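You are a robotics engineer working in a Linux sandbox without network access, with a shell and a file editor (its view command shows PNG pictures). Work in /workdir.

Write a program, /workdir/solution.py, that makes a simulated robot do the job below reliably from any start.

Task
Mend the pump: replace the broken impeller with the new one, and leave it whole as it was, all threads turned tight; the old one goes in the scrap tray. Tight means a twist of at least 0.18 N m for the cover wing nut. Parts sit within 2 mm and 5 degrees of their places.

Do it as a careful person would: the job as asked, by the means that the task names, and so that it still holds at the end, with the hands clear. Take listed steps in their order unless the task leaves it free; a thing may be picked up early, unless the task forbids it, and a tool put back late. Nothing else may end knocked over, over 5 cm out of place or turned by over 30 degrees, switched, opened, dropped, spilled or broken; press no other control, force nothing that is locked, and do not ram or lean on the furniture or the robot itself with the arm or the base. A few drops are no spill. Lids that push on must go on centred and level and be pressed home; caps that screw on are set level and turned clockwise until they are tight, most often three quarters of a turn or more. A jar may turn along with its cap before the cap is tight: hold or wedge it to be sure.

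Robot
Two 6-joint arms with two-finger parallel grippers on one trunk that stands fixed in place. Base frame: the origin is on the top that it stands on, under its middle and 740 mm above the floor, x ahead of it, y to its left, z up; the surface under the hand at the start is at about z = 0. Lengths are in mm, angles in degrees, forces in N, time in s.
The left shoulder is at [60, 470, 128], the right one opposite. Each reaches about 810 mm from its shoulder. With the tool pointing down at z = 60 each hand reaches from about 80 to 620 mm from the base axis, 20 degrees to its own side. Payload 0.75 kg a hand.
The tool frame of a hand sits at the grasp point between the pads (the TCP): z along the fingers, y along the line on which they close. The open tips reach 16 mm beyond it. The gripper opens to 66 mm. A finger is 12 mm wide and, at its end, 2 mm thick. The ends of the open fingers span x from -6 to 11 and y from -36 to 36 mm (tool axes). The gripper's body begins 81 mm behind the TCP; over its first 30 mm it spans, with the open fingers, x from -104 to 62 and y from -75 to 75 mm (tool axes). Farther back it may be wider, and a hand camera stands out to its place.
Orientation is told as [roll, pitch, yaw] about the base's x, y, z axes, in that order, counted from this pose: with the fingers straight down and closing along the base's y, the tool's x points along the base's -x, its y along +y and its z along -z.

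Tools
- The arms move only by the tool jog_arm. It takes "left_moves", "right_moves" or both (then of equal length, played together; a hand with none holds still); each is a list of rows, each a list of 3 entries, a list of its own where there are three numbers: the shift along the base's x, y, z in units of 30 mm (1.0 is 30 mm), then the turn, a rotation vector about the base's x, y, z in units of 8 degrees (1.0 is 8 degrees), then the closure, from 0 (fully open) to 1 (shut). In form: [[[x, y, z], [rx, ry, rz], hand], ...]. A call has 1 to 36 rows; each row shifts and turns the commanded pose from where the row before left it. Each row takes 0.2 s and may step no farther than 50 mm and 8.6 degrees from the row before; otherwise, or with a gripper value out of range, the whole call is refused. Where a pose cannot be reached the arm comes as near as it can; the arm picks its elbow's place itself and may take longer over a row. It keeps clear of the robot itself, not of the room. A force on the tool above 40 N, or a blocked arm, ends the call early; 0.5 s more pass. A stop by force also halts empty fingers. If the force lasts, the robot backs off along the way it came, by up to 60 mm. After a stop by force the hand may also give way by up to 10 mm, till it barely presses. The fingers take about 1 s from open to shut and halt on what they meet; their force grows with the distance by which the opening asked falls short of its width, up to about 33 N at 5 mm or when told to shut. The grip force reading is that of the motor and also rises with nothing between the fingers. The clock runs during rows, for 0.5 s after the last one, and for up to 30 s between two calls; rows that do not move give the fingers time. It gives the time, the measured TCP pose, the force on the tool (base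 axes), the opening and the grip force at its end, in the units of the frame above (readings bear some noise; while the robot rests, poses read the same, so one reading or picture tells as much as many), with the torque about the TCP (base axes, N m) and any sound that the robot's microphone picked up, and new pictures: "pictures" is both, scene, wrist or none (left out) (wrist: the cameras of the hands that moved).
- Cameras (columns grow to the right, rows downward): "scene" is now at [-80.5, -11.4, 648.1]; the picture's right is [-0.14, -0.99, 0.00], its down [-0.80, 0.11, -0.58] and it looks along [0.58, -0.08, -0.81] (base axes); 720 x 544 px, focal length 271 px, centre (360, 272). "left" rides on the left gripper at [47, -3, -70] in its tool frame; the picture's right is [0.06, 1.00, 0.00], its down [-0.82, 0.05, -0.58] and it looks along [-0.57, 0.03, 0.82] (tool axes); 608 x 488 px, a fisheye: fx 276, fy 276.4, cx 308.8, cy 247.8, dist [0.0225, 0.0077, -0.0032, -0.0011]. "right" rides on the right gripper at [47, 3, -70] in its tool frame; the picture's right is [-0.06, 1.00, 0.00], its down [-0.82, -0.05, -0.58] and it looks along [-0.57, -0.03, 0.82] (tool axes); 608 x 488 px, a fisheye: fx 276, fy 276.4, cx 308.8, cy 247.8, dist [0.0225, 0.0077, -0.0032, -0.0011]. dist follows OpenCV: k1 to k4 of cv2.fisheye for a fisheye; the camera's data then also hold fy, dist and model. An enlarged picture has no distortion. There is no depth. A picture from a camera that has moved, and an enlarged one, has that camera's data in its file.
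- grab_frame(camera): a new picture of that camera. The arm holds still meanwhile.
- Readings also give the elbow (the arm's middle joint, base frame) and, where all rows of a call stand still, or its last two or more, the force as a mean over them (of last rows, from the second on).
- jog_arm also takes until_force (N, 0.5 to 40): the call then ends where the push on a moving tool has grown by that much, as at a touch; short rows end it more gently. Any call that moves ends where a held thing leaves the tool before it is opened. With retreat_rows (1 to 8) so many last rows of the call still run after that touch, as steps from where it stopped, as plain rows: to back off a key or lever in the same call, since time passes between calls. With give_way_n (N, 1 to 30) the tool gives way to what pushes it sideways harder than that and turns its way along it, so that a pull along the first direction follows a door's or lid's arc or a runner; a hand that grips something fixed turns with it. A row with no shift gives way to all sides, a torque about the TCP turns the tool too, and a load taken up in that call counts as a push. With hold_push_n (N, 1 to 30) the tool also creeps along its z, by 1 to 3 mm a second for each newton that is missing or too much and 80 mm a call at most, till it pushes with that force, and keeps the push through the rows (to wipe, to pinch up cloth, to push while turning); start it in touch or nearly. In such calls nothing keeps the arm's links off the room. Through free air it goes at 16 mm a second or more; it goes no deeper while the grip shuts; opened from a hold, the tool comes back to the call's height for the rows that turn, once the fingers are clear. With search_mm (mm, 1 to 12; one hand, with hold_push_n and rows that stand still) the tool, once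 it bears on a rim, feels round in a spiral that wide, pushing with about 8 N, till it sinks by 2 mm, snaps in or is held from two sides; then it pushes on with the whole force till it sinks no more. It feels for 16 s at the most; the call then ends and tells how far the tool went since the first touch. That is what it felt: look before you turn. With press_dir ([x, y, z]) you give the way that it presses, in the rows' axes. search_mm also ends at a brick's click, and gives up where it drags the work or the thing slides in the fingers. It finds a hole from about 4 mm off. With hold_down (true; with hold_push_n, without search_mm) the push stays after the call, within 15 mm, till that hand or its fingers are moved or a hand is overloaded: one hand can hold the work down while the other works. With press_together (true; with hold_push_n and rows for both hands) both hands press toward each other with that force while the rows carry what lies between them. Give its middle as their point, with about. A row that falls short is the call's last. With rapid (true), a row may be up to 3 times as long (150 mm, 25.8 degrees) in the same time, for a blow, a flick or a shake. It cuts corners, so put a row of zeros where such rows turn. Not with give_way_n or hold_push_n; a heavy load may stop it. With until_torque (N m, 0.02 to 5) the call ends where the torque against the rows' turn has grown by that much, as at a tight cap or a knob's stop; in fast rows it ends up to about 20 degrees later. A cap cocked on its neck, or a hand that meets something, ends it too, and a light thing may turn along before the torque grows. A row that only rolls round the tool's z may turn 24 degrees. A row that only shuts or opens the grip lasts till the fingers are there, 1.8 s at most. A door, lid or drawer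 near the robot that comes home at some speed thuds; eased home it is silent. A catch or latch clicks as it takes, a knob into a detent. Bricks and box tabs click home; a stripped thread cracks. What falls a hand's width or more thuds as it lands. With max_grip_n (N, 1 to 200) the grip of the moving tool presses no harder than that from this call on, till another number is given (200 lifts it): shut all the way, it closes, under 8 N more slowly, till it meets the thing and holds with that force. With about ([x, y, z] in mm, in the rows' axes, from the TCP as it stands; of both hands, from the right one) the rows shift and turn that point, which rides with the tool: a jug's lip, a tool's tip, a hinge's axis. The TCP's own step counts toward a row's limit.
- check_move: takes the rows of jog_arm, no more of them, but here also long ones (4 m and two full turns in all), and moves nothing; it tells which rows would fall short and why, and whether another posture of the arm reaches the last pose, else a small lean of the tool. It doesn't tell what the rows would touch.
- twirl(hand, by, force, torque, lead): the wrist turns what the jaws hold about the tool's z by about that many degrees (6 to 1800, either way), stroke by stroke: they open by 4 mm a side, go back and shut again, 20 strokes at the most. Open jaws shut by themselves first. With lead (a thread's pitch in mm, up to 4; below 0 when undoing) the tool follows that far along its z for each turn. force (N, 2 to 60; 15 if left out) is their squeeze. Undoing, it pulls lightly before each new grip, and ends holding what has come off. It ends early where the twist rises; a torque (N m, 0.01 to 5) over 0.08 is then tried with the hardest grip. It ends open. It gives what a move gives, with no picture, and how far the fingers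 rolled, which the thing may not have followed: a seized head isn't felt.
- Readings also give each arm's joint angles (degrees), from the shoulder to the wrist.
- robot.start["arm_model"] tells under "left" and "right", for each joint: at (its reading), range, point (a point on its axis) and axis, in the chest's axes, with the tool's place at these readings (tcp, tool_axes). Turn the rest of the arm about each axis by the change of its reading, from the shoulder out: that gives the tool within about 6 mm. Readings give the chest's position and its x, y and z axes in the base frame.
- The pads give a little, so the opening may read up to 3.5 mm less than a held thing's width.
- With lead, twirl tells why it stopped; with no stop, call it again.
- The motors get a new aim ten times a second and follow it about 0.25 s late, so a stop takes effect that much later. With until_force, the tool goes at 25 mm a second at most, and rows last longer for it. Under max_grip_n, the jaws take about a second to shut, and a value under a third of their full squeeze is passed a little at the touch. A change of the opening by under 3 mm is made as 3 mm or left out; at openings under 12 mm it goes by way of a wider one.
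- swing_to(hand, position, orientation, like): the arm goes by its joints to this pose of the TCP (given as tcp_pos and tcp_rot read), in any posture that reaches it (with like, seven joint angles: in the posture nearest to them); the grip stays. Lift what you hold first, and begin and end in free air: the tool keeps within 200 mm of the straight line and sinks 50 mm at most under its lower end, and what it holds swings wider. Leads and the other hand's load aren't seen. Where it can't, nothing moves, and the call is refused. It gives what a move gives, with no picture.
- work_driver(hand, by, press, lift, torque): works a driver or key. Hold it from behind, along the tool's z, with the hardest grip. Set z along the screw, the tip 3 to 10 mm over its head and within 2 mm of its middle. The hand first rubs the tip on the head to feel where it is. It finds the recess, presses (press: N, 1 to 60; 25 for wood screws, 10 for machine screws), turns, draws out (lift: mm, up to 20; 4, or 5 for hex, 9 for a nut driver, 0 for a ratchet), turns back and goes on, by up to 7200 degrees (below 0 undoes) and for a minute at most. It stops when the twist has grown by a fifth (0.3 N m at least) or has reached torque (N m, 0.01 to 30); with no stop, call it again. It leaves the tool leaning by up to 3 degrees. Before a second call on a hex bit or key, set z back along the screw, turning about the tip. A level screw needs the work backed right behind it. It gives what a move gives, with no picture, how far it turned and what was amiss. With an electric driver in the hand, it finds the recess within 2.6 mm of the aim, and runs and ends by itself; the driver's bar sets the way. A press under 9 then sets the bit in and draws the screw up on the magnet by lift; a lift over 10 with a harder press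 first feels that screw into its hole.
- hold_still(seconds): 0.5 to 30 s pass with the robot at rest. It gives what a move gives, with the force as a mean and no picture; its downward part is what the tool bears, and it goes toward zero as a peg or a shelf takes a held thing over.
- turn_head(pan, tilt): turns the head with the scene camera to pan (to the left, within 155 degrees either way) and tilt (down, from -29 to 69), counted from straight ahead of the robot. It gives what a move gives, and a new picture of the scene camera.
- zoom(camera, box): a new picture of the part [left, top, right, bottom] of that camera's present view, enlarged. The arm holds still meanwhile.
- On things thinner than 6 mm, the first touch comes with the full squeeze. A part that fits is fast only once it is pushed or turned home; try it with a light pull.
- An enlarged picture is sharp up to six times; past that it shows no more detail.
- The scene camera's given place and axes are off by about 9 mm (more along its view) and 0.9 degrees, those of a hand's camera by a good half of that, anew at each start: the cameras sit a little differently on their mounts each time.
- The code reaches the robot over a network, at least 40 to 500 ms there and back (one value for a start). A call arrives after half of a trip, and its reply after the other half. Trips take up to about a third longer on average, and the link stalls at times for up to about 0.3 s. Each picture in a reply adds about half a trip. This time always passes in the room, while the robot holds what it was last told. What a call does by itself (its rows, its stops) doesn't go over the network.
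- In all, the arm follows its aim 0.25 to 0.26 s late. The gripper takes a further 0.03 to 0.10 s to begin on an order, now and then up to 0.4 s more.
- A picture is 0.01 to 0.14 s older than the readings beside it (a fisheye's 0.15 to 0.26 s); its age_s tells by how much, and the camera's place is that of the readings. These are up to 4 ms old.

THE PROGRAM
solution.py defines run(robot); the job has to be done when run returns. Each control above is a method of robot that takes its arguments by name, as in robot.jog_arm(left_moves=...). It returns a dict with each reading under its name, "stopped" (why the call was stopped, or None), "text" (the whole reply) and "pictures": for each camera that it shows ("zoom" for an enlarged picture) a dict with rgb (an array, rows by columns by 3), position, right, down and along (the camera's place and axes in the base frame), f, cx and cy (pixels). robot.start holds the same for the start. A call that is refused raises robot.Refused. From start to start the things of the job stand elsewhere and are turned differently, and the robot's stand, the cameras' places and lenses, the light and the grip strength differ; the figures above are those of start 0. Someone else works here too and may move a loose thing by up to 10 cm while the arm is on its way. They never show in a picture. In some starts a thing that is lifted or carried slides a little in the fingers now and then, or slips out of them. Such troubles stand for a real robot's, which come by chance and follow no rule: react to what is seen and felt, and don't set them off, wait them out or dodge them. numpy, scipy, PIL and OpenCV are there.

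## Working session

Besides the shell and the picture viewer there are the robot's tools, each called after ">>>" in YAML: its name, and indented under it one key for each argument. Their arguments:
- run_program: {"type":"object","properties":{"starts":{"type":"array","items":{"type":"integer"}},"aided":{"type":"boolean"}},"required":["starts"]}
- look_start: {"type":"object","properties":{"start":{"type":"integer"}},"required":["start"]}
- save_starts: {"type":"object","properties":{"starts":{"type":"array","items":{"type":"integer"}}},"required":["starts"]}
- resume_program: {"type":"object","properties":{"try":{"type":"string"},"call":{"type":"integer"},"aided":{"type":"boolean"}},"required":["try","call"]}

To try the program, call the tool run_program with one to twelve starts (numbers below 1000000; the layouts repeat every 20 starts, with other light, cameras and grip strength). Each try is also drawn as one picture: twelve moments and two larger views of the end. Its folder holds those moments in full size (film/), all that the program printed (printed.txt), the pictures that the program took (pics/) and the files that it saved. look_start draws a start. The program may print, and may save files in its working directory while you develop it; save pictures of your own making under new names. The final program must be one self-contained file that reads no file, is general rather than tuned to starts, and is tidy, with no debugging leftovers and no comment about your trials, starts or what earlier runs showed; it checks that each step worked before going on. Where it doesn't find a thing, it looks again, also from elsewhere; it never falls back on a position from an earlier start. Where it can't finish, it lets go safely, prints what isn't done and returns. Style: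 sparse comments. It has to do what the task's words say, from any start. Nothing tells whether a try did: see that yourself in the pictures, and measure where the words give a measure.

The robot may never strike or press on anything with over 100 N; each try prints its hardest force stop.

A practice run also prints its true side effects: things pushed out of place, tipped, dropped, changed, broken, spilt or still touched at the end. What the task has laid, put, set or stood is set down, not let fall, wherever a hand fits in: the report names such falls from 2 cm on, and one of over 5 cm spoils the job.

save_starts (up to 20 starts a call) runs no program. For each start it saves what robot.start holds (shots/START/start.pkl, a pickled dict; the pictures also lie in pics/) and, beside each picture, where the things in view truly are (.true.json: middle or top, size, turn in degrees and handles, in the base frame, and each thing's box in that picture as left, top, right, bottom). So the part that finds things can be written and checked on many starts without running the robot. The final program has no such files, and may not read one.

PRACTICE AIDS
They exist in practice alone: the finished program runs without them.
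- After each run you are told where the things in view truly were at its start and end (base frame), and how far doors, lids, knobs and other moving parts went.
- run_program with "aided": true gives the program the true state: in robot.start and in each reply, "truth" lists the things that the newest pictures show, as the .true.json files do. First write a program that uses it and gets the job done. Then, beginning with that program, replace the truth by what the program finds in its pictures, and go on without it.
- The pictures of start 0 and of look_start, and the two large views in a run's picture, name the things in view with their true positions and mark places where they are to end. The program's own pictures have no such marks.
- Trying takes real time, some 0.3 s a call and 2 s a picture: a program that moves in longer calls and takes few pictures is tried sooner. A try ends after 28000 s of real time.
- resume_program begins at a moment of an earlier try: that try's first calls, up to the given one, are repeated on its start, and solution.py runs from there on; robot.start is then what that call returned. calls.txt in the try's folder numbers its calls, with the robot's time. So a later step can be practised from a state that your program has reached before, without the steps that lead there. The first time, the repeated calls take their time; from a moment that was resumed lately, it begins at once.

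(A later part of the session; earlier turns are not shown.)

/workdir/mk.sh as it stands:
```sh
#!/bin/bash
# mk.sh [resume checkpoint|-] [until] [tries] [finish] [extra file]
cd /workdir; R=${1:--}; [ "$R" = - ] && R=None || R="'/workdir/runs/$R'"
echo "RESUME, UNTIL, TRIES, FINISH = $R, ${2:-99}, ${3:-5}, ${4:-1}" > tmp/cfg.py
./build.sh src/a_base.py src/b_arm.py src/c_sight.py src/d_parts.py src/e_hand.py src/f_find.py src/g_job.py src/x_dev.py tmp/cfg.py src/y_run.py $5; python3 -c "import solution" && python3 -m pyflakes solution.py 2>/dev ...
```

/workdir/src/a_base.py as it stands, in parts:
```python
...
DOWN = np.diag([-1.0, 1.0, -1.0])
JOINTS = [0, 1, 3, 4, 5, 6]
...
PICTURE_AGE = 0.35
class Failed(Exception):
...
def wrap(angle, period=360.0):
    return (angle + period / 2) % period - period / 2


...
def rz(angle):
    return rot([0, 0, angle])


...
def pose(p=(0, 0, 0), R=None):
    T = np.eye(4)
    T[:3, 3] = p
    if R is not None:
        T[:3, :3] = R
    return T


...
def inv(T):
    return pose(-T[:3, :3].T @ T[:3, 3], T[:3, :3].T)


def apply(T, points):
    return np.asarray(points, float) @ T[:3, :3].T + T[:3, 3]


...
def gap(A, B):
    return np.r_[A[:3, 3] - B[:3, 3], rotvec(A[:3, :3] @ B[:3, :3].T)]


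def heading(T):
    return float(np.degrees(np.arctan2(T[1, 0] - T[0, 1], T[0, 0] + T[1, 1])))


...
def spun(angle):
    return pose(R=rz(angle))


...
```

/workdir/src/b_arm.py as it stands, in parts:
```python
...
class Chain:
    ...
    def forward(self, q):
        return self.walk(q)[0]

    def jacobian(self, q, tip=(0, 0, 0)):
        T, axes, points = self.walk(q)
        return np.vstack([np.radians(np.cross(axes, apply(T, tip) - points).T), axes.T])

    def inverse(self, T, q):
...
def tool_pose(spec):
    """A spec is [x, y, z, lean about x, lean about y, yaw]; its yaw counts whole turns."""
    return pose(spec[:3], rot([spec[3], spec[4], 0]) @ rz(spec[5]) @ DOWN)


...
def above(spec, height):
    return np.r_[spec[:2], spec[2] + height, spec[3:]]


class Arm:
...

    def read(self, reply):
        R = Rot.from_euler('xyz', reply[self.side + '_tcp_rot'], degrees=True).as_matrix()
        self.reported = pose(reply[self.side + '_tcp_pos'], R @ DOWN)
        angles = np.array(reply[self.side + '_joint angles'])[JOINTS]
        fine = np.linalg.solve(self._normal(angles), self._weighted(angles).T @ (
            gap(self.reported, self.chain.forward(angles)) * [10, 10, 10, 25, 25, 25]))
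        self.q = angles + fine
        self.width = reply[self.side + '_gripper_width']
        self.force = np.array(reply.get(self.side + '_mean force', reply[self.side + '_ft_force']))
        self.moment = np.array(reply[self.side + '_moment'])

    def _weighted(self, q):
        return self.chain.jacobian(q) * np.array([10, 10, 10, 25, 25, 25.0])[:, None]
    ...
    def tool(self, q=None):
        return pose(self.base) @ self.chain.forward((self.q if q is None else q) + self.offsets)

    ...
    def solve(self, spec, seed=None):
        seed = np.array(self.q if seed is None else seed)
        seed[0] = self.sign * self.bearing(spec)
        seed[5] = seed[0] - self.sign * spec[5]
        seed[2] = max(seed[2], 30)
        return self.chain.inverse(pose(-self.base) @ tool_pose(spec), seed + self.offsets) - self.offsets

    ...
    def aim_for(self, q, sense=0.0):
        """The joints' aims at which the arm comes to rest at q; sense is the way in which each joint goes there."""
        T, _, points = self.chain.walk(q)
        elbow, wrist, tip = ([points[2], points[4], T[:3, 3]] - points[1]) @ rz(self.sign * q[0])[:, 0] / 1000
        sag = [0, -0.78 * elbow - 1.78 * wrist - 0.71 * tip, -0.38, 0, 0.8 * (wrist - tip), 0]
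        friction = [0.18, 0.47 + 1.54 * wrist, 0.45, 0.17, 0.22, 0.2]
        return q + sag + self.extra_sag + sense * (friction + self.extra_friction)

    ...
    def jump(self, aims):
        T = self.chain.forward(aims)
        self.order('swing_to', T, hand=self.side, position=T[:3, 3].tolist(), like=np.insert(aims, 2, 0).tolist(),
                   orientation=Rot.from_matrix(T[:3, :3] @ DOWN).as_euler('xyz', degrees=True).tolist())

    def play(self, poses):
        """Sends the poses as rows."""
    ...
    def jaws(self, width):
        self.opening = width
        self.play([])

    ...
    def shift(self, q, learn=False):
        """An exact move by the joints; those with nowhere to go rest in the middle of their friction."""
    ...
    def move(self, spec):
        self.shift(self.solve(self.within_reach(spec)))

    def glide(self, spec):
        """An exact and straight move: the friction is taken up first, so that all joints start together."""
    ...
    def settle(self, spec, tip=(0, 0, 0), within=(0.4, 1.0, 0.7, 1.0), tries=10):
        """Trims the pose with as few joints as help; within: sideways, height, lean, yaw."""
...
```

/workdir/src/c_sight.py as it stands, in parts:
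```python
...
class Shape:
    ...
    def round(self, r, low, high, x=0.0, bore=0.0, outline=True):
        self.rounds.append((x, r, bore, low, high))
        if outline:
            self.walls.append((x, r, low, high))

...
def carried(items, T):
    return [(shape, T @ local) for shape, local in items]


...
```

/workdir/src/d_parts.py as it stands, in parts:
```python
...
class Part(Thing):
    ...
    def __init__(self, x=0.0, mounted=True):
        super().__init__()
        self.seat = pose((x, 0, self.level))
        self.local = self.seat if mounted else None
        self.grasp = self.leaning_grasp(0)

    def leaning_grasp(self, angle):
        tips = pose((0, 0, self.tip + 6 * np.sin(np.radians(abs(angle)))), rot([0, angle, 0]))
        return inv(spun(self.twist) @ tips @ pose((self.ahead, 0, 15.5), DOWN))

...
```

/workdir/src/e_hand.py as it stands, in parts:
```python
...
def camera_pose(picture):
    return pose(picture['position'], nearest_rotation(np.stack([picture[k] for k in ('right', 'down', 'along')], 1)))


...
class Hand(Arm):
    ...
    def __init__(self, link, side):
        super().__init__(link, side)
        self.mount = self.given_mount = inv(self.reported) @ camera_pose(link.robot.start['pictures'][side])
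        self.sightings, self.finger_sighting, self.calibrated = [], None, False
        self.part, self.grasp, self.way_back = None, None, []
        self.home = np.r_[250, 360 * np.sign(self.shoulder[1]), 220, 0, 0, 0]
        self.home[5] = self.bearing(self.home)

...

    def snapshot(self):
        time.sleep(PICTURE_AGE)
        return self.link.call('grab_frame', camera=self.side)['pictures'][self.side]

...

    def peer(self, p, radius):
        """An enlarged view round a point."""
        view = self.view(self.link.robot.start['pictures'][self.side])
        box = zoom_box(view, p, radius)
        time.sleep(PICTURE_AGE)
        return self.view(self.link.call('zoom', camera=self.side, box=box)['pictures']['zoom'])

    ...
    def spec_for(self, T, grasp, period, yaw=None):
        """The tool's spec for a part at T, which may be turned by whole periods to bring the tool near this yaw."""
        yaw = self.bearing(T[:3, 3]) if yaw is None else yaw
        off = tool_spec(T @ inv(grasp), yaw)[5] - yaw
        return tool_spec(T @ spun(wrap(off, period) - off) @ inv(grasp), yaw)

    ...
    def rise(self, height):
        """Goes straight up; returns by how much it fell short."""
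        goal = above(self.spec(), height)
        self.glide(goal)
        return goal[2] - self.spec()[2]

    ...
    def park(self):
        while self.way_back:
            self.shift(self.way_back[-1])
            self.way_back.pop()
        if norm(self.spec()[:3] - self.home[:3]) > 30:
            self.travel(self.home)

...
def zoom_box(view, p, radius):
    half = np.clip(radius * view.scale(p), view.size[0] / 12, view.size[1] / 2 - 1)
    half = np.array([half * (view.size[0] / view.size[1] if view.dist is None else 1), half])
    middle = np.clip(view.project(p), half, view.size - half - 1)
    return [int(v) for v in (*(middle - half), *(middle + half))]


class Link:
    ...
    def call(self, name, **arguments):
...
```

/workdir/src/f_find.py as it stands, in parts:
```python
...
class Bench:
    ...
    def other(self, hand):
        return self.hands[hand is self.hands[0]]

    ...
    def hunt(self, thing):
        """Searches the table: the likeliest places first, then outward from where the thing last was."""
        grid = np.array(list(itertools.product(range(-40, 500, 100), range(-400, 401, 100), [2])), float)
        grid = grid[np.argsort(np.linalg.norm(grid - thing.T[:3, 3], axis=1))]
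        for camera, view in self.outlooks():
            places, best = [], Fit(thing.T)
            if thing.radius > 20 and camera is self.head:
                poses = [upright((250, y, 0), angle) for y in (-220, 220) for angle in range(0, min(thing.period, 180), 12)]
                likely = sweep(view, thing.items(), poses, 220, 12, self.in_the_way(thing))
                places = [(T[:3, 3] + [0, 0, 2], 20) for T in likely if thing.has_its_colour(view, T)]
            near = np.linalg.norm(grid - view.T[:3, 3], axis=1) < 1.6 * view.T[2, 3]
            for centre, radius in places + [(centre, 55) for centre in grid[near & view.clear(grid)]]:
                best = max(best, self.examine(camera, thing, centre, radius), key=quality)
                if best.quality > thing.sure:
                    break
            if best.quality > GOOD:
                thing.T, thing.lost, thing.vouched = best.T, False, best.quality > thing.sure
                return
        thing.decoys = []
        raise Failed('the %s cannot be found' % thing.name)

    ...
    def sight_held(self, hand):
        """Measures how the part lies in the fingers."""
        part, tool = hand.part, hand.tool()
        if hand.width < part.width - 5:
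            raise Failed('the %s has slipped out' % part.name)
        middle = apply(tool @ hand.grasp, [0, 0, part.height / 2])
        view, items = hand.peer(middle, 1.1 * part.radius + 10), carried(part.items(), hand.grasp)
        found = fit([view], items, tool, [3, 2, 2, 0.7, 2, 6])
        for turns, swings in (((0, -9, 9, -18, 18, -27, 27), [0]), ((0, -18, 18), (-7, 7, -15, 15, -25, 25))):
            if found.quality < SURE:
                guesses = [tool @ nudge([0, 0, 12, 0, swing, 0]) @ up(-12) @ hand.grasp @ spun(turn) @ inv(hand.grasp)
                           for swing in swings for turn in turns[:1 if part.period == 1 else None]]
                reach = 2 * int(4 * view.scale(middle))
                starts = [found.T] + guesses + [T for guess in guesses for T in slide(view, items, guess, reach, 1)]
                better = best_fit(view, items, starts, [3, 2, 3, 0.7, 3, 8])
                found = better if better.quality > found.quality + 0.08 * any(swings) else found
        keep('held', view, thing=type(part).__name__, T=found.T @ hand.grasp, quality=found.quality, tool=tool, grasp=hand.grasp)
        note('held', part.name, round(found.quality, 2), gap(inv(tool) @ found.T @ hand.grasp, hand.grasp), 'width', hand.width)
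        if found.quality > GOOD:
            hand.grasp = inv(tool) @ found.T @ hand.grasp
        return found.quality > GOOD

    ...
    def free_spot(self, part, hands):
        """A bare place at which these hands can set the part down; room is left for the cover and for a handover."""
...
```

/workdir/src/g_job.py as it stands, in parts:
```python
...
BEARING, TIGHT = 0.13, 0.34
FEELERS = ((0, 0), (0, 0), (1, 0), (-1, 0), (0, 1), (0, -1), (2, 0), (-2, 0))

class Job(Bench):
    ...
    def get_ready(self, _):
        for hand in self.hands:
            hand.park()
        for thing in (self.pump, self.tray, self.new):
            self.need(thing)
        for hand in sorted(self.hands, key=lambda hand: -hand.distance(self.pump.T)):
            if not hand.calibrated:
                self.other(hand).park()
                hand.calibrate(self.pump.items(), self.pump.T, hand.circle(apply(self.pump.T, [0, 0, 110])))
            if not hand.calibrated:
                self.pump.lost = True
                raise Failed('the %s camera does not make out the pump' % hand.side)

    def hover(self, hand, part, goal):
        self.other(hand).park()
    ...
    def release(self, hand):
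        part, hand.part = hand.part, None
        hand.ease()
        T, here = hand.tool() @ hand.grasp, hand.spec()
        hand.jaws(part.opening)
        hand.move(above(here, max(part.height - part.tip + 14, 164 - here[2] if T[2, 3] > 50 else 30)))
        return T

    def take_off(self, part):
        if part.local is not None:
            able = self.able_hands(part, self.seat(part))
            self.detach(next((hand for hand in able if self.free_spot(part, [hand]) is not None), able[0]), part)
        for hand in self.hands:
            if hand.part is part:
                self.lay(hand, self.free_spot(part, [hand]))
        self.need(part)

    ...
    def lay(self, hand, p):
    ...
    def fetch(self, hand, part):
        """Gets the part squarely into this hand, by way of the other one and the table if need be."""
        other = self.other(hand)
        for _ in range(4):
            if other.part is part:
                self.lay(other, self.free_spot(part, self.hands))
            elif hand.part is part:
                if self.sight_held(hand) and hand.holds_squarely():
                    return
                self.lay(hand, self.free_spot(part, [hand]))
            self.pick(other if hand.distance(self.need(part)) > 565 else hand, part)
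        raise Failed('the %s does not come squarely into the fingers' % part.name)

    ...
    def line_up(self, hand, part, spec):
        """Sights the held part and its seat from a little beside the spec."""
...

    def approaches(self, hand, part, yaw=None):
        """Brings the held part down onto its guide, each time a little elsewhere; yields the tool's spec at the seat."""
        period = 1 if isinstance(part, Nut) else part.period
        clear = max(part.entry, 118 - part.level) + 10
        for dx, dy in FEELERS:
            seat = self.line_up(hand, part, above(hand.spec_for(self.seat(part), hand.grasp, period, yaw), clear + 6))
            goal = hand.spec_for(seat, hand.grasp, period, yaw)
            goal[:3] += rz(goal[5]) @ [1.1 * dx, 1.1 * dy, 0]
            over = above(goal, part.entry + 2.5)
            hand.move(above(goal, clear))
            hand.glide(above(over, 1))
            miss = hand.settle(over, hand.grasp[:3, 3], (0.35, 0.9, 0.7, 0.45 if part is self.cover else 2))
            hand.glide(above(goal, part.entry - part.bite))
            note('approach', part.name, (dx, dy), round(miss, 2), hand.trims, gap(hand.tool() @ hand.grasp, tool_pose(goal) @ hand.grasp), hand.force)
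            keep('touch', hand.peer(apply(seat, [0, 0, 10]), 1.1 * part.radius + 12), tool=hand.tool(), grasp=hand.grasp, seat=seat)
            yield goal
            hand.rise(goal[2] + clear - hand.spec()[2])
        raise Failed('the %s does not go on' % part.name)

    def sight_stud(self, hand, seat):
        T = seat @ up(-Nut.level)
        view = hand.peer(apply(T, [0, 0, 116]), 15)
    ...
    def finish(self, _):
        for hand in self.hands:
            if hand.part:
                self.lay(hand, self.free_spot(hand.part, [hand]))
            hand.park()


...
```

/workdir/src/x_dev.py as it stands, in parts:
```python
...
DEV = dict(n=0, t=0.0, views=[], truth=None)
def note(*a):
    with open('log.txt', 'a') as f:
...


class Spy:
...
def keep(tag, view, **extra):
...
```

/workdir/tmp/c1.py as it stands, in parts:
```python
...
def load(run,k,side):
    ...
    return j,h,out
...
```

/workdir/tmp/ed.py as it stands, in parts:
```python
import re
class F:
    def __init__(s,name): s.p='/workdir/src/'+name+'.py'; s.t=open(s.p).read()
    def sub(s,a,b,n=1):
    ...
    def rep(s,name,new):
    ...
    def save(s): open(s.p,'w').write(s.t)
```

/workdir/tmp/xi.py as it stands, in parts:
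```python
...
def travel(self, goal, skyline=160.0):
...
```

```bash
cd /workdir && grep -E "^\[(72[3-9]|73[0-7]|82[0-9]|83[0-3]) " runs/040_start77/log.txt | sed -E 's/([0-9]\.[0-9]{2})[0-9]+/\1/g; s/ +/ /g; s/\[ /[/g; s/ \]/]/g' | cut -c1-170; grep -h "^\[.*approach" runs/03[68]_*/log.txt runs/040_*/log.txt | awk '{n=$4; if(n=="new"||n=="red"||n=="lint"||n=="wing"){t=$9;m=$8}else{t=$8;m=$7}; c[n]++; if(t>=10)k[n]++; s[n]+=t} END{for(n in c)print n,c[n],k[n],s[n]/c[n]}'
```

```text
[726 1300] trim [0. 0. 0.18 0. 0. 0.] [-0.01 -0.08 0.05 0.01 0.01 0.] [-0.06 -0.1] [0.07 -0.04]
[727 1302] trim [0. 0. 0. 0. 0. 0.02] [0.01 0.02 -0.01 -0.02 0.19 -0.01] [-0.06 -0.1] [0.07 -0.05]
[728 1303] trim [0. 0. 0. 0. -0.22 0.] [-0.01 -0.04 -0.28 0.01 0.2 -0.01] [-0.06 -0.1] [0.07 -0.05]
[729 1304] trim [0. 0.21 0. 0. 0. 0.] [0.01 -0.19 0.68 0. -0.68 0.01] [-0.06 -0.1] [0.07 -0.05]
[730 1305] trim [0. -0.29 0.19 -0.11 0. 0.] [0.01 0.29 -0.25 -0.13 0.24 0.03] [-0.04 -0.1] [0.09 -0.05]
[731 1307] trim [0. -0.15 0. 0. 0. 0.] [0. -0.14 0.28 0.04 -0.1 0.] [-0.07 -0.08] [0.12 -0.02]
[732 1308] trim [0. 0. -0.15 0. 0. 0.] [-0.01 -0.06 0.09 -0.03 -0.23 -0.05] [-0.05 -0.08] [0.11 -0.02]
[733 1309] trim [0. 0. 0. 0.11 0. 0.] [0.01 -0.02 0. -0.11 -0.04 0.01] [-0.05 -0.09] [0.11 -0.01]
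[734 1310] trim [0. 0. 0.19 0. 0. 0.] [-0. 0.01 -0.23 0.22 0.23 0.01] [-0.05 -0.09] [0.11 -0.01]
[735 1312] trim [0. 0. 0. -0.13 0. 0.] [-0. -0.02 0.03 -0.07 0.12 -0.01] [-0.05 -0.07] [0.11 0.01]
[735 1312] settled 10 [0.13 0.83 -1.06 0.14 0. -0.02]
[737 1314] approach cover (0, 0) 2.4 10 [0.06 0.8 12.47 0.3 -0.15 0.04] [10.7 17.8 5.6]
[822 1440] trim [0. 0.42 0. 0. 0. 0.] [0. 0.21 0.21 0.09 -0.09 -0.02] [-0.05 -0.04] [0.11 0.04]
[823 1441] trim [0. -0.33 0. 0. 0. 0.15] [0.02 0.33 -0.13 0. 0.15 -0.15] [-0.07 -0.04] [0.09 0.04]
[824 1442] trim [0. -0.26 0. 0. 0. 0.16] [-0.01 0.22 -0.12 0.05 0.21 -0.17] [-0.11 -0.04] [0.12 0.04]
[825 1444] trim [0. 0. -0.28 0. 0. 0.] [0.02 -0.06 0.11 0. -0.17 -0.] [-0.13 -0.04] [0.14 0.04]
[826 1445] trim [0. 0. 0. -0.14 0. 0.] [0. -0.01 -0.07 0.13 -0.01 -0.] [-0.13 -0.05] [0.14 0.05]
[827 1446] trim [0. 0. 0. -0.13 0. 0.] [-0. -0.01 -0.01 0.14 0.01 0.06] [-0.13 -0.05] [0.14 0.05]
[828 1448] trim [0. 0. 0. -0.13 0. 0.] [-0.02 -0.02 0.01 0.12 0.02 -0.01] [-0.13 -0.05] [0.14 0.05]
[829 1449] trim [0. 0. 0. 0. 0. 0.02] [0. -0.01 -0. -0. 0. -0.02] [-0.13 -0.05] [0.14 0.05]
[830 1450] trim [0. 0. 0. 0. 0. 0.02] [0. -0.01 -0.01 -0. 0.01 -0.02] [-0.13 -0.05] [0.14 0.05]
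[831 1451] trim [0. 0.12 0. 0. 0. 0.] [-0.01 -0.06 -0.01 0.03 -0.14 -0.01] [-0.13 -0.05] [0.14 0.05]
[831 1451] settled 10 [-0.19 -1.06 -0.6 -0.08 -0.23 -0.09]
[833 1454] approach cover (0, 0) 3.08 10 [1.47 -0.18 11.62 0.12 -0.33 -0.05] [11.3 17.1 4.8]
lint 34 3 3.61765
new 34 1 4.5
red 34 2 3.29412
wing 58 6 4.27586
cover 40 6 4.45
```

```bash
cd /workdir && cat > tmp/xj.py <<'E'


def run(robot):
    job = Job(Spy(robot)); left, h = job.hands
    left.park()
    for place in ((349, -18, 190), (200, -200, 190)):
        spec = np.r_[place, 0, 0, 2.0]
        h.travel(spec); h.move(spec)
        q0 = h.q.copy()
        def rest():
            q = h.q.copy(); job.link.call('hold_still', seconds=1.0); return h.q - q
        for how in ('swing', 'jog'):
            send = h.jump if how == 'swing' else (lambda aims: h.play([h.chain.forward(aims)]))
            for k in range(14):
                h.move(above(spec, 6)); h.move(spec); h.settle(spec, tries=2); c0 = rest()
                a = h.q.copy()
                q = a + [0, 0.75, 0, 0, 0, 0]
                T0 = h.tool()
                send(h.aim_for(q, np.array([0, 1, 0, 0, 0, 0])))
                d1 = h.q - q; c1 = rest()
                note('X', place[0], how, d1, h.q - q, gap(h.tool(), h.tool(q))[:3], 'creep', c0)
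        aims = h.aim_for(h.q)
        for k in range(6):
            a = h.q.copy(); h.jump(aims); note('same', h.q - a)
E
./mk.sh - 99 5 1 tmp/xj.py && echo ok
```

```text
ok
```

>>> run_program:
  starts: [77]

```text
start 77: the program ran to its end; ended at 615 s after 394 calls; force stops 0; side effects: none; picture: runs/041_start77/film.png
truly, at the start (base frame, mm): drain pump middle [351.0, -12.0, 59.0], turned -88.0 degrees; new impeller middle [389.0, -238.0, 16.0], turned -91.0 degrees; lint screen middle [342.0, -12.0, 112.0], turned -88.0 degrees; pump cover middle [342.0, -12.0, 125.0], turned -88.0 degrees; cover wing nut middle [340.0, 48.0, 120.0], turned -88.0 degrees; cover wing nut middle [344.0, -72.0, 120.0], turned -88.0 degrees; scrap tray top [332.0, 186.0, 4.0], turned -60.0 degrees; scrap tray middle [332.0, 186.0, 18.0], turned -60.0 degrees; drain pump leaflet middle [576.0, -109.0, 133.0], turned -89.0 degrees; blue parts tray middle [343.0, -288.0, 8.0], turned -91.0 degrees; yellow t-shirt middle [436.0, 437.0, 34.0], its own corners (two of the hem, then the upper outer ends) [[437.0, 368.0, 2.0], [437.0, 424.0, 1.0], [530.0, 465.0, 1.0], [355.0, 378.0, 5.0]], the middle of its top edge [442.0, 528.0, 2.0], 21% lying open
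truly, at the end (base frame, mm): drain pump middle [351.0, -12.0, 59.0], turned -88.0 degrees; new impeller middle [389.0, -238.0, 16.0], turned -91.0 degrees; pump cover middle [342.0, -12.0, 125.0], turned -88.0 degrees; cover wing nut middle [340.0, 48.0, 120.0], turned -88.0 degrees; cover wing nut middle [344.0, -72.0, 120.0], turned -88.0 degrees; scrap tray top [332.0, 186.0, 4.0], turned -60.0 degrees; blue parts tray middle [343.0, -288.0, 8.0], turned -91.0 degrees; yellow t-shirt middle [436.0, 437.0, 34.0], its own corners (two of the hem, then the upper outer ends) [[437.0, 368.0, 2.0], [437.0, 424.0, 1.0], [530.0, 465.0, 1.0], [355.0, 378.0, 5.0]], the middle of its top edge [442.0, 528.0, 2.0], 21% lying open; scrap tray middle [332.0, 186.0, 18.0], turned -60.0 degrees; drain pump leaflet middle [576.0, -109.0, 133.0], turned -89.0 degrees
```

```bash
cd /workdir; grep -E "\] (X|same)" runs/041_start77/log.txt | cut -d' ' -f3- | sed -E 's/([0-9]\.[0-9]{2})[0-9]+/\1/g; s/ +/ /g; s/\[ /[/g; s/ \]/]/g' | cut -c1-170
```

```text
X 349 swing [-0.02 0.05 -0.18 -0.03 -0.06 -0.02] [-0.01 0.04 0.5 -0.01 -0.27 -0.01] [0.06 -0.16 -2.92] creep [0.03 -0. -0.4 0. 0.47 0.02]
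X 349 swing [-0.05 -0.28 0.19 0.04 -0.21 -0.02] [-0.02 -0.24 0.37 0.01 -0.36 -0.01] [0.26 0.13 0.34] creep [0.01 -0.34 0.33 0.02 -0.21 0.01]
X 349 swing [-0.02 -0.08 0.43 -0.1 -0.43 -0.03] [-0.01 -0.07 0.7 -0.08 -0.58 -0.02] [0.56 0.23 -2.89] creep [-0.01 0. -0.09 0.03 0.01 -0.]
X 349 swing [0.01 0.16 -0.38 -0.01 0.21 0.] [-0.01 0.17 -0.32 0.04 0.17 -0.] [0.07 0.23 0.03] creep [0. 0.09 -0.09 0. 0.01 0.]
X 349 swing [-0.01 -0.03 -0.04 0.03 0.02 -0.] [-0.02 0.05 -0.08 0.08 0.04 -0.] [-0. 0.09 -0.09] creep [-0.01 -0.08 0.29 0.03 0.07 0.]
X 349 swing [0. 0.15 -0.08 0.01 0.03 0.] [-0.01 0.28 0.39 0.04 -0.27 -0.] [0.19 0.36 -4.59] creep [0.01 0.01 -0.2 -0.01 0.08 0.]
X 349 swing [0. 0.25 -0.22 0.01 0.08 -0.] [-0. 0.32 -0.36 0.01 0.15 -0.] [0.27 0.43 -1.2] creep [-0. 0.07 -0.1 -0. 0.03 -0.]
X 349 swing [-0.01 0.14 -0.13 0.02 0.19 -0.] [0. 0.26 -0.29 0.02 0.23 0.] [-0.04 0.11 -1.] creep [0.01 -0.09 -0. 0. 0.09 0.01]
X 349 swing [-0.03 0.09 -0.05 0.04 0.02 -0.01] [-0.02 0.11 -0.06 0.04 -0. -0.01] [0.19 0.18 -0.74] creep [-0.01 -0.05 -0.94 0. 0.66 -0.]
X 349 swing [-0.02 0.07 -0.1 0.17 0.1 0.01] [-0.03 0.09 -0.11 0.17 0.08 0.01] [-0.25 0.21 -0.28] creep [-0. -0.06 -0.02 0.03 0.01 0.]
X 349 swing [-0.04 -0.09 0.1 0.09 -0.07 -0.01] [-0.02 -0.02 0.04 0.08 -0.07 0.] [-0. 0.18 -0.05] creep [0.01 -0.07 -0.11 -0.01 0.04 0.01]
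X 349 swing [-0.02 0.11 -0.11 -0. 0.23 0.05] [-0.02 0.17 -0.21 -0. 0.26 0.04] [0.04 -0.37 -0.53] creep [-0. -0.05 -0.07 -0.02 -0. -0.2]
X 349 swing [-0.01 0.16 -0.62 -0.1 0.37 0.04] [-0.01 0.2 -0.52 -0.06 0.18 0.04] [0.62 0.38 0.73] creep [-0.01 -0.09 -0.08 -0.02 0.02 -0.01]
X 349 swing [-0.01 0.15 -0.12 0.01 0.08 -0.01] [-0.01 0.25 -0.31 0.01 0.18 -0.01] [0.18 0.16 -0.85] creep [0.01 0.05 -0.02 0. -0.01 0.]
X 349 jog [-0.03 0.47 -0.72 0.01 0.39 0.04] [-0.01 0.52 -0.82 0.05 0.4 0.] [0.38 0.74 -0.78] creep [0.02 -0.1 0.05 0.04 -0.05 -0.04]
X 349 jog [0.04 -0.68 1.04 -0.03 -0.87 0.02] [0.05 -0.65 1.09 -0.01 -0.89 0.03] [-0.28 0.37 0.58] creep [0. -0.12 0.04 0. 0.07 0.]
X 349 jog [-0.01 -0.16 0.4 -0.12 -0.48 -0.03] [-0.01 -0.17 0.79 -0.1 -0.7 -0.02] [0.69 0.28 -2.38] creep [0. 0.02 0.23 0. -0.26 0.]
X 349 jog [0.01 -0.68 0.69 0.01 -0.28 0.01] [0.02 -0.69 0.83 0.02 -0.36 0.01] [-0.84 -0.86 2.25] creep [-0.03 -0.04 -0.07 0.03 0.01 -0.01]
X 349 jog [-0.01 0.26 -0.73 0.04 0.46 0.] [0. 0.32 -0.77 0.04 0.45 0.01] [0.04 0.37 0.88] creep [0.01 -0.01 -0.09 -0.05 0.03 -0.]
X 349 jog [-0.04 0.16 -0.42 0.08 0.16 -0.01] [-0.05 0.19 -0.41 0.08 0.14 0.04] [0.51 0.33 0.27] creep [-0. -0.09 -0.06 -0. 0.08 -0.]
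X 349 jog [-0.04 0.05 0.34 -0.07 -0.25 -0.03] [-0.04 0.08 0.33 -0.02 -0.26 -0.03] [0.54 -0.02 -2.44] creep [0.02 -0.07 0.05 -0.05 0.02 0.]
X 349 jog [0.02 0.43 -0.6 -0.02 0.33 0.01] [0.02 0.48 -0.71 -0.02 0.39 0.01] [0.23 0.54 -0.89] creep [-0.01 0.03 0.09 -0. -0.07 -0.]
X 349 jog [0.01 0.15 -0.5 -0.01 0.25 0.] [0.01 0.25 0.08 -0.01 -0.08 0.] [0.12 0.34 -2.74] creep [-0.01 -0.01 0.21 0. -0.13 0.06]
X 349 jog [-0. -0.07 0.08 0.03 -0.12 0.] [-0. -0. 0.1 -0.01 -0.09 -0.] [0.09 0.07 -0.47] creep [0.01 0.05 -0.06 0. 0.02 0.]
X 349 jog [-0.03 0.33 -0.75 0.15 0.47 0.01] [-0.01 0.37 -0.74 0.13 0.42 0.01] [-0.02 0.54 0.28] creep [0.05 -0.03 0.04 -0.1 -0.03 -0.05]
X 349 jog [-0.01 0.37 -0.66 0.05 0.36 0.] [0. 0.44 -0.68 0.05 0.34 0.01] [0.19 0.66 -0.68] creep [-0.04 -0.06 -0.09 0.03 0.01 -0.06]
X 349 jog [0.02 0.43 -1.01 0.09 0.34 -0.04] [-0.03 0.51 -1. 0.1 0.38 -0.06] [0.63 1.09 0.18] creep [0.03 -0.01 -0.01 -0.07 0.04 0.01]
X 349 jog [-0.01 -0.33 0.62 -0.03 -0.51 -0.01] [0.01 -0.31 0.7 -0.06 -0.54 0.] [0.15 0.08 -0.55] creep [-0.02 -0.01 -0.41 0.02 0.19 -0.01]
same [-0.01 0.07 0.1 0.03 -0.27 0.]
same [-0.01 -0.05 0.1 -0. -0.04 -0.]
same [0.01 0.01 0. -0.03 0.02 0.]
same [0. -0.03 0.06 -0. -0.03 0.]
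same [0. -0.01 0.01 0. 0.01 0.]
same [-0. -0.02 0.03 0. -0.04 0.]
X 200 swing [-0.06 0.03 0.01 0.06 -0.01 -0.04] [-0.06 0.2 -0.02 0.05 0.04 -0.04] [0.18 0.06 -0.97] creep [0.01 -0.1 -0. -0.02 -0.03 0.01]
X 200 swing [-0.03 -0.01 -0. -0.1 -0.09 -0.01] [-0.02 0.06 -0.02 -0.07 -0.07 -0.01] [0.48 0.17 -0.25] creep [-0.03 0.12 -0.06 -0. 0.15 0.04]
X 200 swing [-0.03 -0.26 0.02 0.02 -0.16 -0.06] [-0.04 -0.05 0.01 0.04 -0.21 -0.07] [0.34 0.52 0.2] creep [-0.06 -0. -0.03 0.05 -0.08 0.02]
X 200 swing [0.08 -0.11 -0.01 -0.13 -0.07 0.1] [0.02 -0. 0.02 -0.07 -0.1 0.06] [0.22 0.2 -0.09] creep [0.01 0.06 -0.05 -0.03 0.04 0.01]
X 200 swing [-0.05 -0.02 0.01 0.07 -0.17 -0.08] [-0.05 0.1 -0.04 0.09 -0.11 -0.08] [0.26 0.62 -0.32] creep [-0. -0.05 -0.06 0.03 0.01 -0.]
X 200 swing [-0.01 -0.04 0.03 -0.09 0.02 -0.] [-0. 0.02 0.05 -0.09 -0.06 0.01] [0.27 -0.15 -0.4] creep [0.03 -0.05 0.04 -0.01 -0.1 0.02]
X 200 swing [-0.08 0.01 0.02 0.06 -0.09 -0.06] [-0.08 0.03 0.01 0.06 -0.08 -0.06] [0.32 0.13 -0.23] creep [0.02 -0.06 -0.03 -0.02 -0.02 0.01]
X 200 swing [0.01 0.12 0.03 0.01 0.12 0.04] [0.03 0.21 -0.03 -0.01 0.14 0.05] [-0.17 -0.09 -0.99] creep [0. 0.05 0.01 0.02 0.03 -0.]
X 200 swing [0.01 0.17 -0.03 -0. 0.11 0.] [0.01 0.24 -0.06 -0. 0.09 0.] [0.03 0.18 -0.95] creep [0. 0.04 -0.05 0.02 0.19 -0.]
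X 200 swing [-0.04 0.06 0.02 0.05 -0.13 -0.03] [-0.05 0.19 -0.04 0.07 -0.09 -0.04] [0.35 0.58 -0.84] creep [0.01 -0.04 0.02 -0.05 -0. 0.01]
X 200 swing [0.01 -0.02 0.05 -0.13 -0.1 0.02] [0.02 0.07 0.02 -0.13 -0.12 0.03] [0.47 0.19 -0.48] creep [0.04 -0.07 -0.01 -0.06 -0.02 0.07]
X 200 swing [-0. -0.22 0.02 0.03 -0.2 -0.04] [-0.01 -0.06 -0.02 0.02 -0.15 -0.05] [0.24 0.52 0.44] creep [0.1 0.05 -0.04 -0. 0.03 0.1]
X 200 swing [-0.01 0.14 -0.01 0.02 0.09 -0.01] [0.01 0.22 -0.06 0.03 0.11 0.] [-0.09 0.15 -0.86] creep [0.01 0.3 -0.06 -0.13 0.38 0.02]
X 200 swing [-0.05 0.18 0.03 0.04 0.01 -0.08] [-0.06 0.29 -0.04 0.06 0.09 -0.09] [0.18 0.09 -1.34] creep [0.05 0.01 0.01 -0.03 0.04 0.03]
X 200 jog [-0. 0.15 0.02 0.01 -0.01 -0.01] [-0.01 0.2 -0.02 0.03 0.04 -0.01] [0. 0.16 -0.95] creep [-0.01 0.01 0.04 0.05 0. -0.01]
X 200 jog [-0.08 0.09 -0.06 -0. 0.21 -0.1] [-0.08 0.1 -0.07 0. 0.2 -0.09] [0.22 -0.47 -0.16] creep [-0.02 0.04 -0.02 0.04 0.02 -0.02]
X 200 jog [0.03 0.17 -0. -0.02 -0.02 0.01] [0.01 0.22 -0.04 0.03 0.01 -0.] [0.04 0.4 -0.96] creep [-0.01 0.16 -0.02 0.01 0.22 -0.01]
X 200 jog [-0.07 0.1 -0.01 0.01 -0.01 -0.09] [-0.08 0.13 -0.06 0.01 0.01 -0.09] [0.48 0.14 -0.39] creep [-0.02 -0.07 -0.01 0.02 -0.02 -0.02]
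X 200 jog [-0.07 0.11 -0.06 0.03 0.01 0.01] [-0.05 0.13 -0.05 0.02 -0.02 -0.04] [0.37 0.32 -0.44] creep [-0.02 0.02 -0.04 0.01 0.11 -0.01]
X 200 jog [-0.06 -0.02 0.04 0.08 -0.1 -0.09] [-0.04 0.05 -0.03 0.05 -0.04 -0.07] [0.18 0.25 -0.1] creep [0.03 -0.17 0.02 0.06 -0.09 0.01]
X 200 jog [-0.02 -0.07 0.06 0.06 0.1 -0.02] [-0.01 -0.05 0.02 0.06 0.12 -0.02] [-0.37 -0.43 0.14] creep [-0. -0.01 -0.01 0.03 -0.04 -0.]
X 200 jog [-0.06 0.11 0.01 0.06 -0.18 -0.08] [-0.08 0.18 -0.03 0.07 -0.11 -0.03] [0.48 0.53 -0.81] creep [0.03 -0.11 0.01 0. -0.07 -0.04]
X 200 jog [-0.01 -0.16 0.03 -0.02 -0.16 -0.01] [-0.02 -0.1 0.02 0.03 -0.15 -0.02] [0.2 0.3 0.44] creep [-0.01 0.04 -0.03 -0. 0. -0.]
X 200 jog [-0.04 0.05 0. 0.07 -0.05 -0.07] [0.02 0.17 -0.1 0.05 -0.01 0.01] [0.04 0.68 -0.39] creep [0.01 -0.07 0.02 -0.02 -0.07 0.01]
X 200 jog [-0.02 -0.13 -0.04 0.03 -0.14 -0.02] [-0.02 -0.09 -0.03 0.03 -0.16 -0.02] [0.31 0.52 0.62] creep [-0.02 0.02 -0.05 -0.01 0.13 -0.01]
X 200 jog [-0. -0.05 -0.03 0.03 -0.13 -0.01] [-0. -0.02 -0.03 0.03 -0.12 -0.01] [0.17 0.52 0.28] creep [0.02 0.06 -0.05 0.01 0.13 0.01]
X 200 jog [-0.03 -0.11 0.05 -0.01 -0.22 0.04] [-0.02 -0.02 0.04 -0.03 -0.22 0.05] [0.46 0.41 -0.07] creep [-0.01 0.08 -0.05 0.02 0.05 -0.01]
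X 200 jog [-0.03 -0.28 0.03 0.03 -0.22 -0.02] [0.01 -0.16 0.08 0.02 -0.28 0.] [0.09 0.47 0.42] creep [0.01 -0.01 -0. 0. 0.01 0.01]
same [-0.01 0.01 -0. 0.05 0.02 -0.01]
same [0.03 -0.01 -0.01 -0.04 -0.02 0.02]
same [-0.01 -0. -0.01 -0. 0.01 -0.01]
same [0.01 -0.02 -0. 0. -0.01 0.]
same [-0.01 -0.03 0.01 0.02 -0.03 -0.01]
same [-0. -0.01 -0.01 0. 0.01 0.]
```

```bash
cd /workdir && cat > tmp/xj.py <<'E'


def run(robot):
    job = Job(Spy(robot)); left, h = job.hands
    left.park()
    spec = np.r_[349, -18, 190, 0, 0, 2.0]
    h.travel(spec); h.move(spec)
    for how in ('move', 'travel', 'jaws'):
        for k in range(5):
            h.move(above(spec, 16))
            h.travel(spec) if how == 'travel' else h.move(spec)
            if how == 'jaws': h.jaws(30 + 20 * (k % 2))
            T0, t0, out = h.tool(), DEV['t'], []
            for w in (0.0, 0.0, 0.0, 0.3, 1.0):
                time.sleep(w)
                r = job.link.call('zoom', camera='right', box=[200, 200, 300, 300])
                out.append('%.1f %s' % (DEV['t'] - t0, gap(h.tool(), T0)[:3]))
            note('X', how, *out)
E
./mk.sh - 99 5 1 tmp/xj.py && echo ok
```

```text
ok
```

>>> run_program:
  starts: [77]

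```text
start 77: the program ran to its end; ended at 141 s after 115 calls; force stops 0; side effects: none; picture: runs/042_start77/film.png
truly, at the start (base frame, mm): drain pump middle [351.0, -12.0, 59.0], turned -88.0 degrees; new impeller middle [389.0, -238.0, 16.0], turned -91.0 degrees; lint screen middle [342.0, -12.0, 112.0], turned -88.0 degrees; pump cover middle [342.0, -12.0, 125.0], turned -88.0 degrees; cover wing nut middle [340.0, 48.0, 120.0], turned -88.0 degrees; cover wing nut middle [344.0, -72.0, 120.0], turned -88.0 degrees; scrap tray top [332.0, 186.0, 4.0], turned -60.0 degrees; scrap tray middle [332.0, 186.0, 18.0], turned -60.0 degrees; drain pump leaflet middle [576.0, -109.0, 133.0], turned -89.0 degrees; blue parts tray middle [343.0, -288.0, 8.0], turned -91.0 degrees; yellow t-shirt middle [436.0, 437.0, 34.0], its own corners (two of the hem, then the upper outer ends) [[437.0, 368.0, 2.0], [437.0, 424.0, 1.0], [530.0, 465.0, 1.0], [355.0, 378.0, 5.0]], the middle of its top edge [442.0, 528.0, 2.0], 21% lying open
truly, at the end (base frame, mm): drain pump middle [351.0, -12.0, 59.0], turned -88.0 degrees; new impeller middle [389.0, -238.0, 16.0], turned -91.0 degrees; lint screen middle [342.0, -12.0, 112.0], turned -88.0 degrees; pump cover middle [342.0, -12.0, 125.0], turned -88.0 degrees; cover wing nut middle [340.0, 48.0, 120.0], turned -88.0 degrees; cover wing nut middle [344.0, -72.0, 120.0], turned -88.0 degrees; scrap tray top [332.0, 186.0, 4.0], turned -60.0 degrees; drain pump leaflet middle [576.0, -109.0, 133.0], turned -89.0 degrees; yellow t-shirt middle [436.0, 437.0, 34.0], its own corners (two of the hem, then the upper outer ends) [[437.0, 368.0, 2.0], [437.0, 424.0, 1.0], [530.0, 465.0, 1.0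], [355.0, 378.0, 5.0]], the middle of its top edge [442.0, 528.0, 2.0], 21% lying open; scrap tray middle [332.0, 186.0, 18.0], turned -60.0 degrees; blue parts tray middle [343.0, -288.0, 8.0], turned -91.0 degrees
```

```bash
cd /workdir; grep -E "\] (X|same)" runs/042_start77/log.txt | cut -d' ' -f3- | sed -E 's/([0-9]\.[0-9]{2})[0-9]+/\1/g; s/ +/ /g; s/\[ /[/g; s/ \]/]/g' | cut -c1-170
```

```text
X move 0.0 [0. 0. 0.] 0.0 [0. 0. 0.] 0.0 [0. 0. 0.] 0.0 [0. 0. 0.] 0.0 [0. 0. 0.]
X move 0.0 [0. 0. 0.] 0.0 [0. 0. 0.] 0.0 [0. 0. 0.] 0.0 [0. 0. 0.] 0.0 [0. 0. 0.]
X move 0.0 [0. 0. 0.] 0.0 [0. 0. 0.] 0.0 [0. 0. 0.] 0.0 [0. 0. 0.] 0.0 [0. 0. 0.]
X move 0.0 [0. 0. 0.] 0.0 [0. 0. 0.] 0.0 [0. 0. 0.] 0.0 [0. 0. 0.] 0.0 [0. 0. 0.]
X move 0.0 [0. 0. 0.] 0.0 [0. 0. 0.] 0.0 [0. 0. 0.] 0.0 [0. 0. 0.] 0.0 [0. 0. 0.]
X travel 0.0 [0. 0. 0.] 0.0 [0. 0. 0.] 0.0 [0. 0. 0.] 0.0 [0. 0. 0.] 0.0 [0. 0. 0.]
X travel 0.0 [0. 0. 0.] 0.0 [0. 0. 0.] 0.0 [0. 0. 0.] 0.0 [0. 0. 0.] 0.0 [0. 0. 0.]
X travel 0.0 [0. 0. 0.] 0.0 [0. 0. 0.] 0.0 [0. 0. 0.] 0.0 [0. 0. 0.] 0.0 [0. 0. 0.]
X travel 0.0 [0. 0. 0.] 0.0 [0. 0. 0.] 0.0 [0. 0. 0.] 0.0 [0. 0. 0.] 0.0 [0. 0. 0.]
X travel 0.0 [0. 0. 0.] 0.0 [0. 0. 0.] 0.0 [0. 0. 0.] 0.0 [0. 0. 0.] 0.0 [0. 0. 0.]
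X jaws 0.0 [0. 0. 0.] 0.0 [0. 0. 0.] 0.0 [0. 0. 0.] 0.0 [0. 0. 0.] 0.0 [0. 0. 0.]
X jaws 0.0 [0. 0. 0.] 0.0 [0. 0. 0.] 0.0 [0. 0. 0.] 0.0 [0. 0. 0.] 0.0 [0. 0. 0.]
X jaws 0.0 [0. 0. 0.] 0.0 [0. 0. 0.] 0.0 [0. 0. 0.] 0.0 [0. 0. 0.] 0.0 [0. 0. 0.]
X jaws 0.0 [0. 0. 0.] 0.0 [0. 0. 0.] 0.0 [0. 0. 0.] 0.0 [0. 0. 0.] 0.0 [0. 0. 0.]
X jaws 0.0 [0. 0. 0.] 0.0 [0. 0. 0.] 0.0 [0. 0. 0.] 0.0 [0. 0. 0.] 0.0 [0. 0. 0.]
```

```bash
cd /workdir && ls runs/042_start77/pics | head -8; python3 - <<'E'
import json,glob,numpy as np
np.set_printoptions(suppress=True,precision=2,linewidth=200)
fs=sorted(glob.glob('runs/042_start77/pics/*zoom*.json'))
print(len(fs)); print(json.load(open(fs[0])) if fs else '')
for k in range(0,len(fs),5):
    P=np.array([json.load(open(f))['position'] for f in fs[k:k+5]]); print((P-P[0])[1:].ravel())
E
sed -n 1,16p runs/042_start77/calls.txt
```

```text
000_left.json
000_left.png
000_right.json
000_right.png
000_scene.json
000_scene.png
010_zoom.json
010_zoom.png
75
{'position': [303.6, -16.5, 258.9], 'right': [0.0259, 0.9997, 0.0009], 'down': [0.8196, -0.0218, 0.5724], 'along': [0.5723, -0.0141, -0.8199], 'f': 1570.2, 'cx': 658.2, 'cy': 290.5, 'age_s': 0.209}
[ 0.1  0.  -0.2  0.1  0.  -0.4  0.5  0.2 -0.8  0.7  0.2 -1.3]
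[ 0.   0.1 -0.1  0.   0.1 -0.1  0.   0.2 -0.2  0.   0.3 -0.3]
[ 0.1  0.  -0.3  0.2 -0.1 -0.7  0.3 -0.1 -1.   0.5 -0.1 -1.5]
[ 0.   0.  -0.3  0.   0.  -0.5  0.2  0.3 -0.8  0.3  0.3 -1.3]
[0.1 0.1 0.1 0.1 0.1 0.1 0.1 0.2 0.1 0.1 0.3 0.1]
[ 0.   0.  -0.3  0.   0.1 -0.7  0.   0.1 -1.   0.   0.2 -1.4]
[ 0.   0.1  0.1 -0.1  0.2  0.1 -0.1  0.3  0.1 -0.1  0.4  0.1]
[-0.1  0.   0.  -0.1  0.1  0.  -0.1  0.2 -0.1 -0.2  0.3 -0.2]
[ 0.   0.  -0.2  0.1  0.  -0.4  0.3 -0.1 -0.6  0.3 -0.2 -0.9]
[ 0.   0.  -0.3 -0.1  0.  -0.7 -0.2  0.1 -1.1  0.   0.3 -1.7]
[ 0.1  0.   0.   0.1  0.   0.   0.2  0.1  0.   0.3  0.1 -0.1]
[ 0.   0.  -0.1  0.   0.1 -0.2  0.1  0.1 -0.3  0.2  0.2 -0.5]
[ 0.1  0.   0.   0.1  0.  -0.1  0.2  0.  -0.1  0.3  0.  -0.2]
[ 0.   0.1  0.   0.   0.1 -0.1 -0.1  0.   0.2 -0.1  0.1  0.3]
[ 0.1  0.  -0.1  0.1  0.  -0.1  0.2  0.1 -0.2  0.3  0.1 -0.4]
1 1.0 s swing_to
2 5.3 s jog_arm
3 6.6 s swing_to
4 9.6 s jog_arm
5 10.9 s swing_to
6 12.2 s swing_to
7 13.6 s swing_to
8 14.1 s zoom
9 14.8 s zoom
10 15.6 s zoom
11 16.8 s zoom
12 18.6 s zoom
13 20.2 s swing_to
14 21.6 s swing_to
15 22.2 s zoom
16 23.1 s zoom
```

```bash
cd /workdir && cp -r src old/src_ctx7a && cat > tmp/e1.py <<'E'
from ed import F
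b=F('b_arm')
b.rep('read','''
    def read(self, reply):
        """Takes in the readings; the rounded joint angles are refined by the tool's pose."""
        R = Rot.from_euler('xyz', reply[self.side + '_tcp_rot'], degrees=True).as_matrix()
        q, weight = np.array(reply[self.side + '_joint angles'])[JOINTS], np.array([10, 10, 10, 25, 25, 25.0])
        J = self.chain.jacobian(q) * weight[:, None]
        error = weight * gap(pose(reply[self.side + '_tcp_pos'], R @ DOWN), self.chain.forward(q))
        self.q = q + np.linalg.solve(J.T @ J + 400 * np.eye(6), J.T @ error)
        self.width = reply[self.side + '_gripper_width']
        self.force = np.array(reply.get(self.side + '_mean force', reply[self.side + '_ft_force']))
        self.moment = np.array(reply[self.side + '_moment'])
''').rep('_weighted','').rep('_normal','')
b.before('settle','''
    def hinged(self, q, height):
        """The joint angles at which the shoulder alone has raised the tool by this height."""
        return q + np.eye(6)[1] * height / self.chain.jacobian(q + self.offsets)[2, 1]
''')
b.save()

e=F('e_hand')
e.sub("inv(self.reported) @ camera_pose(link.robot.start['pictures'][side])","inv(self.chain.forward(self.q)) @ camera_pose(link.robot.start['pictures'][side])")
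e.rep('snapshot','''
    def snapshot(self, call='grab_frame', **arguments):
        """A picture of the hand's camera, whose place tells how far the arm has crept since the last readings."""
        time.sleep(PICTURE_AGE)
        picture, = self.link.call(call, camera=self.side, **arguments)['pictures'].values()
        before = self.tool()
        self.q = self.chain.inverse(camera_pose(picture) @ inv(self.given_mount), self.q)
        note('crept', gap(self.tool(), before))
        return picture
''')
e.rep('peer','''
    def peer(self, p, radius):
        """An enlarged view round a point."""
        box = zoom_box(self.view(self.link.robot.start['pictures'][self.side]), p, radius)
        return self.view(self.snapshot('zoom', box=box))
''')
e.save()

f=F('f_find')
f.sub('''        part, tool = hand.part, hand.tool()
        if hand.width''','''        part = hand.part
        if hand.width''')
f.sub('''        middle = apply(tool @ hand.grasp, [0, 0, part.height / 2])
        view, items = hand.peer(middle, 1.1 * part.radius + 10), carried(part.items(), hand.grasp)
''','''        middle = apply(hand.tool() @ hand.grasp, [0, 0, part.height / 2])
        view = hand.peer(middle, 1.1 * part.radius + 10)
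        tool, items = hand.tool(), carried(part.items(), hand.grasp)
''')
f.sub('''                thing.T, thing.lost, thing.vouched = best.T, False, best.quality > thing.sure
''','''                thing.found_at(best.T)
                thing.lost, thing.vouched = False, best.quality > thing.sure
''')
f.save()

d=F('d_parts')
d.before('turns','''
    def found_at(self, T):
        self.T = T
''')
d.sub('''        super().__init__()
        self.parts = parts
''','''        super().__init__()
        self.parts, self.known = parts, False

    def found_at(self, T):
        """It looks nearly alike from both ends, so it keeps the heading that is nearer to the one it had."""
        flipped = self.known and abs(wrap(heading(T) - heading(self.T))) > 90
        self.T = T @ spun(180 * flipped)
''')
d.sub('''        self.local = self.seat if mounted else None
''','''        self.local, self.approaches = self.seat if mounted else None, 0
''')
d.save()

g=F('g_job')
g.sub("FEELERS = ((0, 0), (0, 0), (1, 0), (-1, 0), (0, 1), (0, -1), (2, 0), (-2, 0))","FEELERS = ((0, 0), (0, 0), (0, 1), (0, -1), (1, 0), (-1, 0), (0, 0), (2, 0), (-2, 0))")
g.sub('''                raise Failed('the %s camera does not make out the pump' % hand.side)
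''','''                raise Failed('the %s camera does not make out the pump' % hand.side)
        self.pump.known = True
''')
g.sub("self.lay(hand, self.free_spot(part, [hand]))","self.put_aside(hand)",0)
g.sub("self.lay(other, self.free_spot(part, self.hands))","self.put_aside(other, hand)")
g.sub("self.lay(hand, self.free_spot(hand.part, [hand]))","self.put_aside(hand)")
g.sub('''        part = hand.part
        if p is None:
            raise Failed('there is no free place for the ' + part.name)
        self.other(hand).park()
''','''        part = hand.part
        self.other(hand).park()
''')
g.before('fetch','''
    def put_aside(self, hand, *taker):
        """Sets the held part down on a free place, within reach of the hand that is to take it over."""
        self.other(hand).park()
        p = self.free_spot(hand.part, [hand, *taker])
        if p is None:
            hand.park()
            p = self.free_spot(hand.part, [hand, *taker])
        if p is None:
            raise Failed('there is no free place for the ' + hand.part.name)
        self.lay(hand, p)
''')
g.rep('approaches','''
    def approaches(self, hand, part, yaw=None):
        """Brings the held part down onto its guide, each time a little elsewhere; yields the tool's spec at the seat."""
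        period = 1 if isinstance(part, Nut) else part.period
        clear = max(part.entry, 118 - part.level) + 10
        for _ in FEELERS:
            seat = self.line_up(hand, part, above(hand.spec_for(self.seat(part), hand.grasp, period, yaw), clear + 6))
            goal = hand.spec_for(seat, hand.grasp, period, yaw)
            goal[:2] += 1.1 * rz(goal[5])[:2, :2] @ FEELERS[part.approaches % len(FEELERS)]
            part.approaches += 1
            over = hand.spec(hand.hinged(hand.solve(above(goal, part.entry - 0.5)), 3.7))
            hand.move(above(goal, clear))
            hand.glide(above(over, 1))
            miss = hand.settle(over, hand.grasp[:3, 3], (0.35, 1.3, 0.7, 0.45 if part is self.cover else 2), 20)
            hand.shift(hand.hinged(hand.q, goal[2] + part.entry - part.bite - hand.spec()[2]))
            note('approach', part.name, part.approaches, round(miss, 2), hand.trims, gap(hand.tool() @ hand.grasp, tool_pose(goal) @ hand.grasp), hand.force)
            keep('touch', hand.peer(apply(seat, [0, 0, 10]), 1.1 * part.radius + 12), tool=hand.tool(), grasp=hand.grasp, seat=seat)
            yield goal
            hand.rise(goal[2] + clear - hand.spec()[2])
        raise Failed('the %s does not go on' % part.name)
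''')
g.save()
E
python3 tmp/e1.py && grep -n "reported\|free_spot" src/*.py; ./mk.sh - 99 5 1
```

```text
src/f_find.py:174:    def free_spot(self, part, hands):
src/g_job.py:64:            self.detach(next((hand for hand in able if self.free_spot(part, [hand]) is not None), able[0]), part)
src/g_job.py:116:        p = self.free_spot(hand.part, [hand, *taker])
src/g_job.py:119:            p = self.free_spot(hand.part, [hand, *taker])
```

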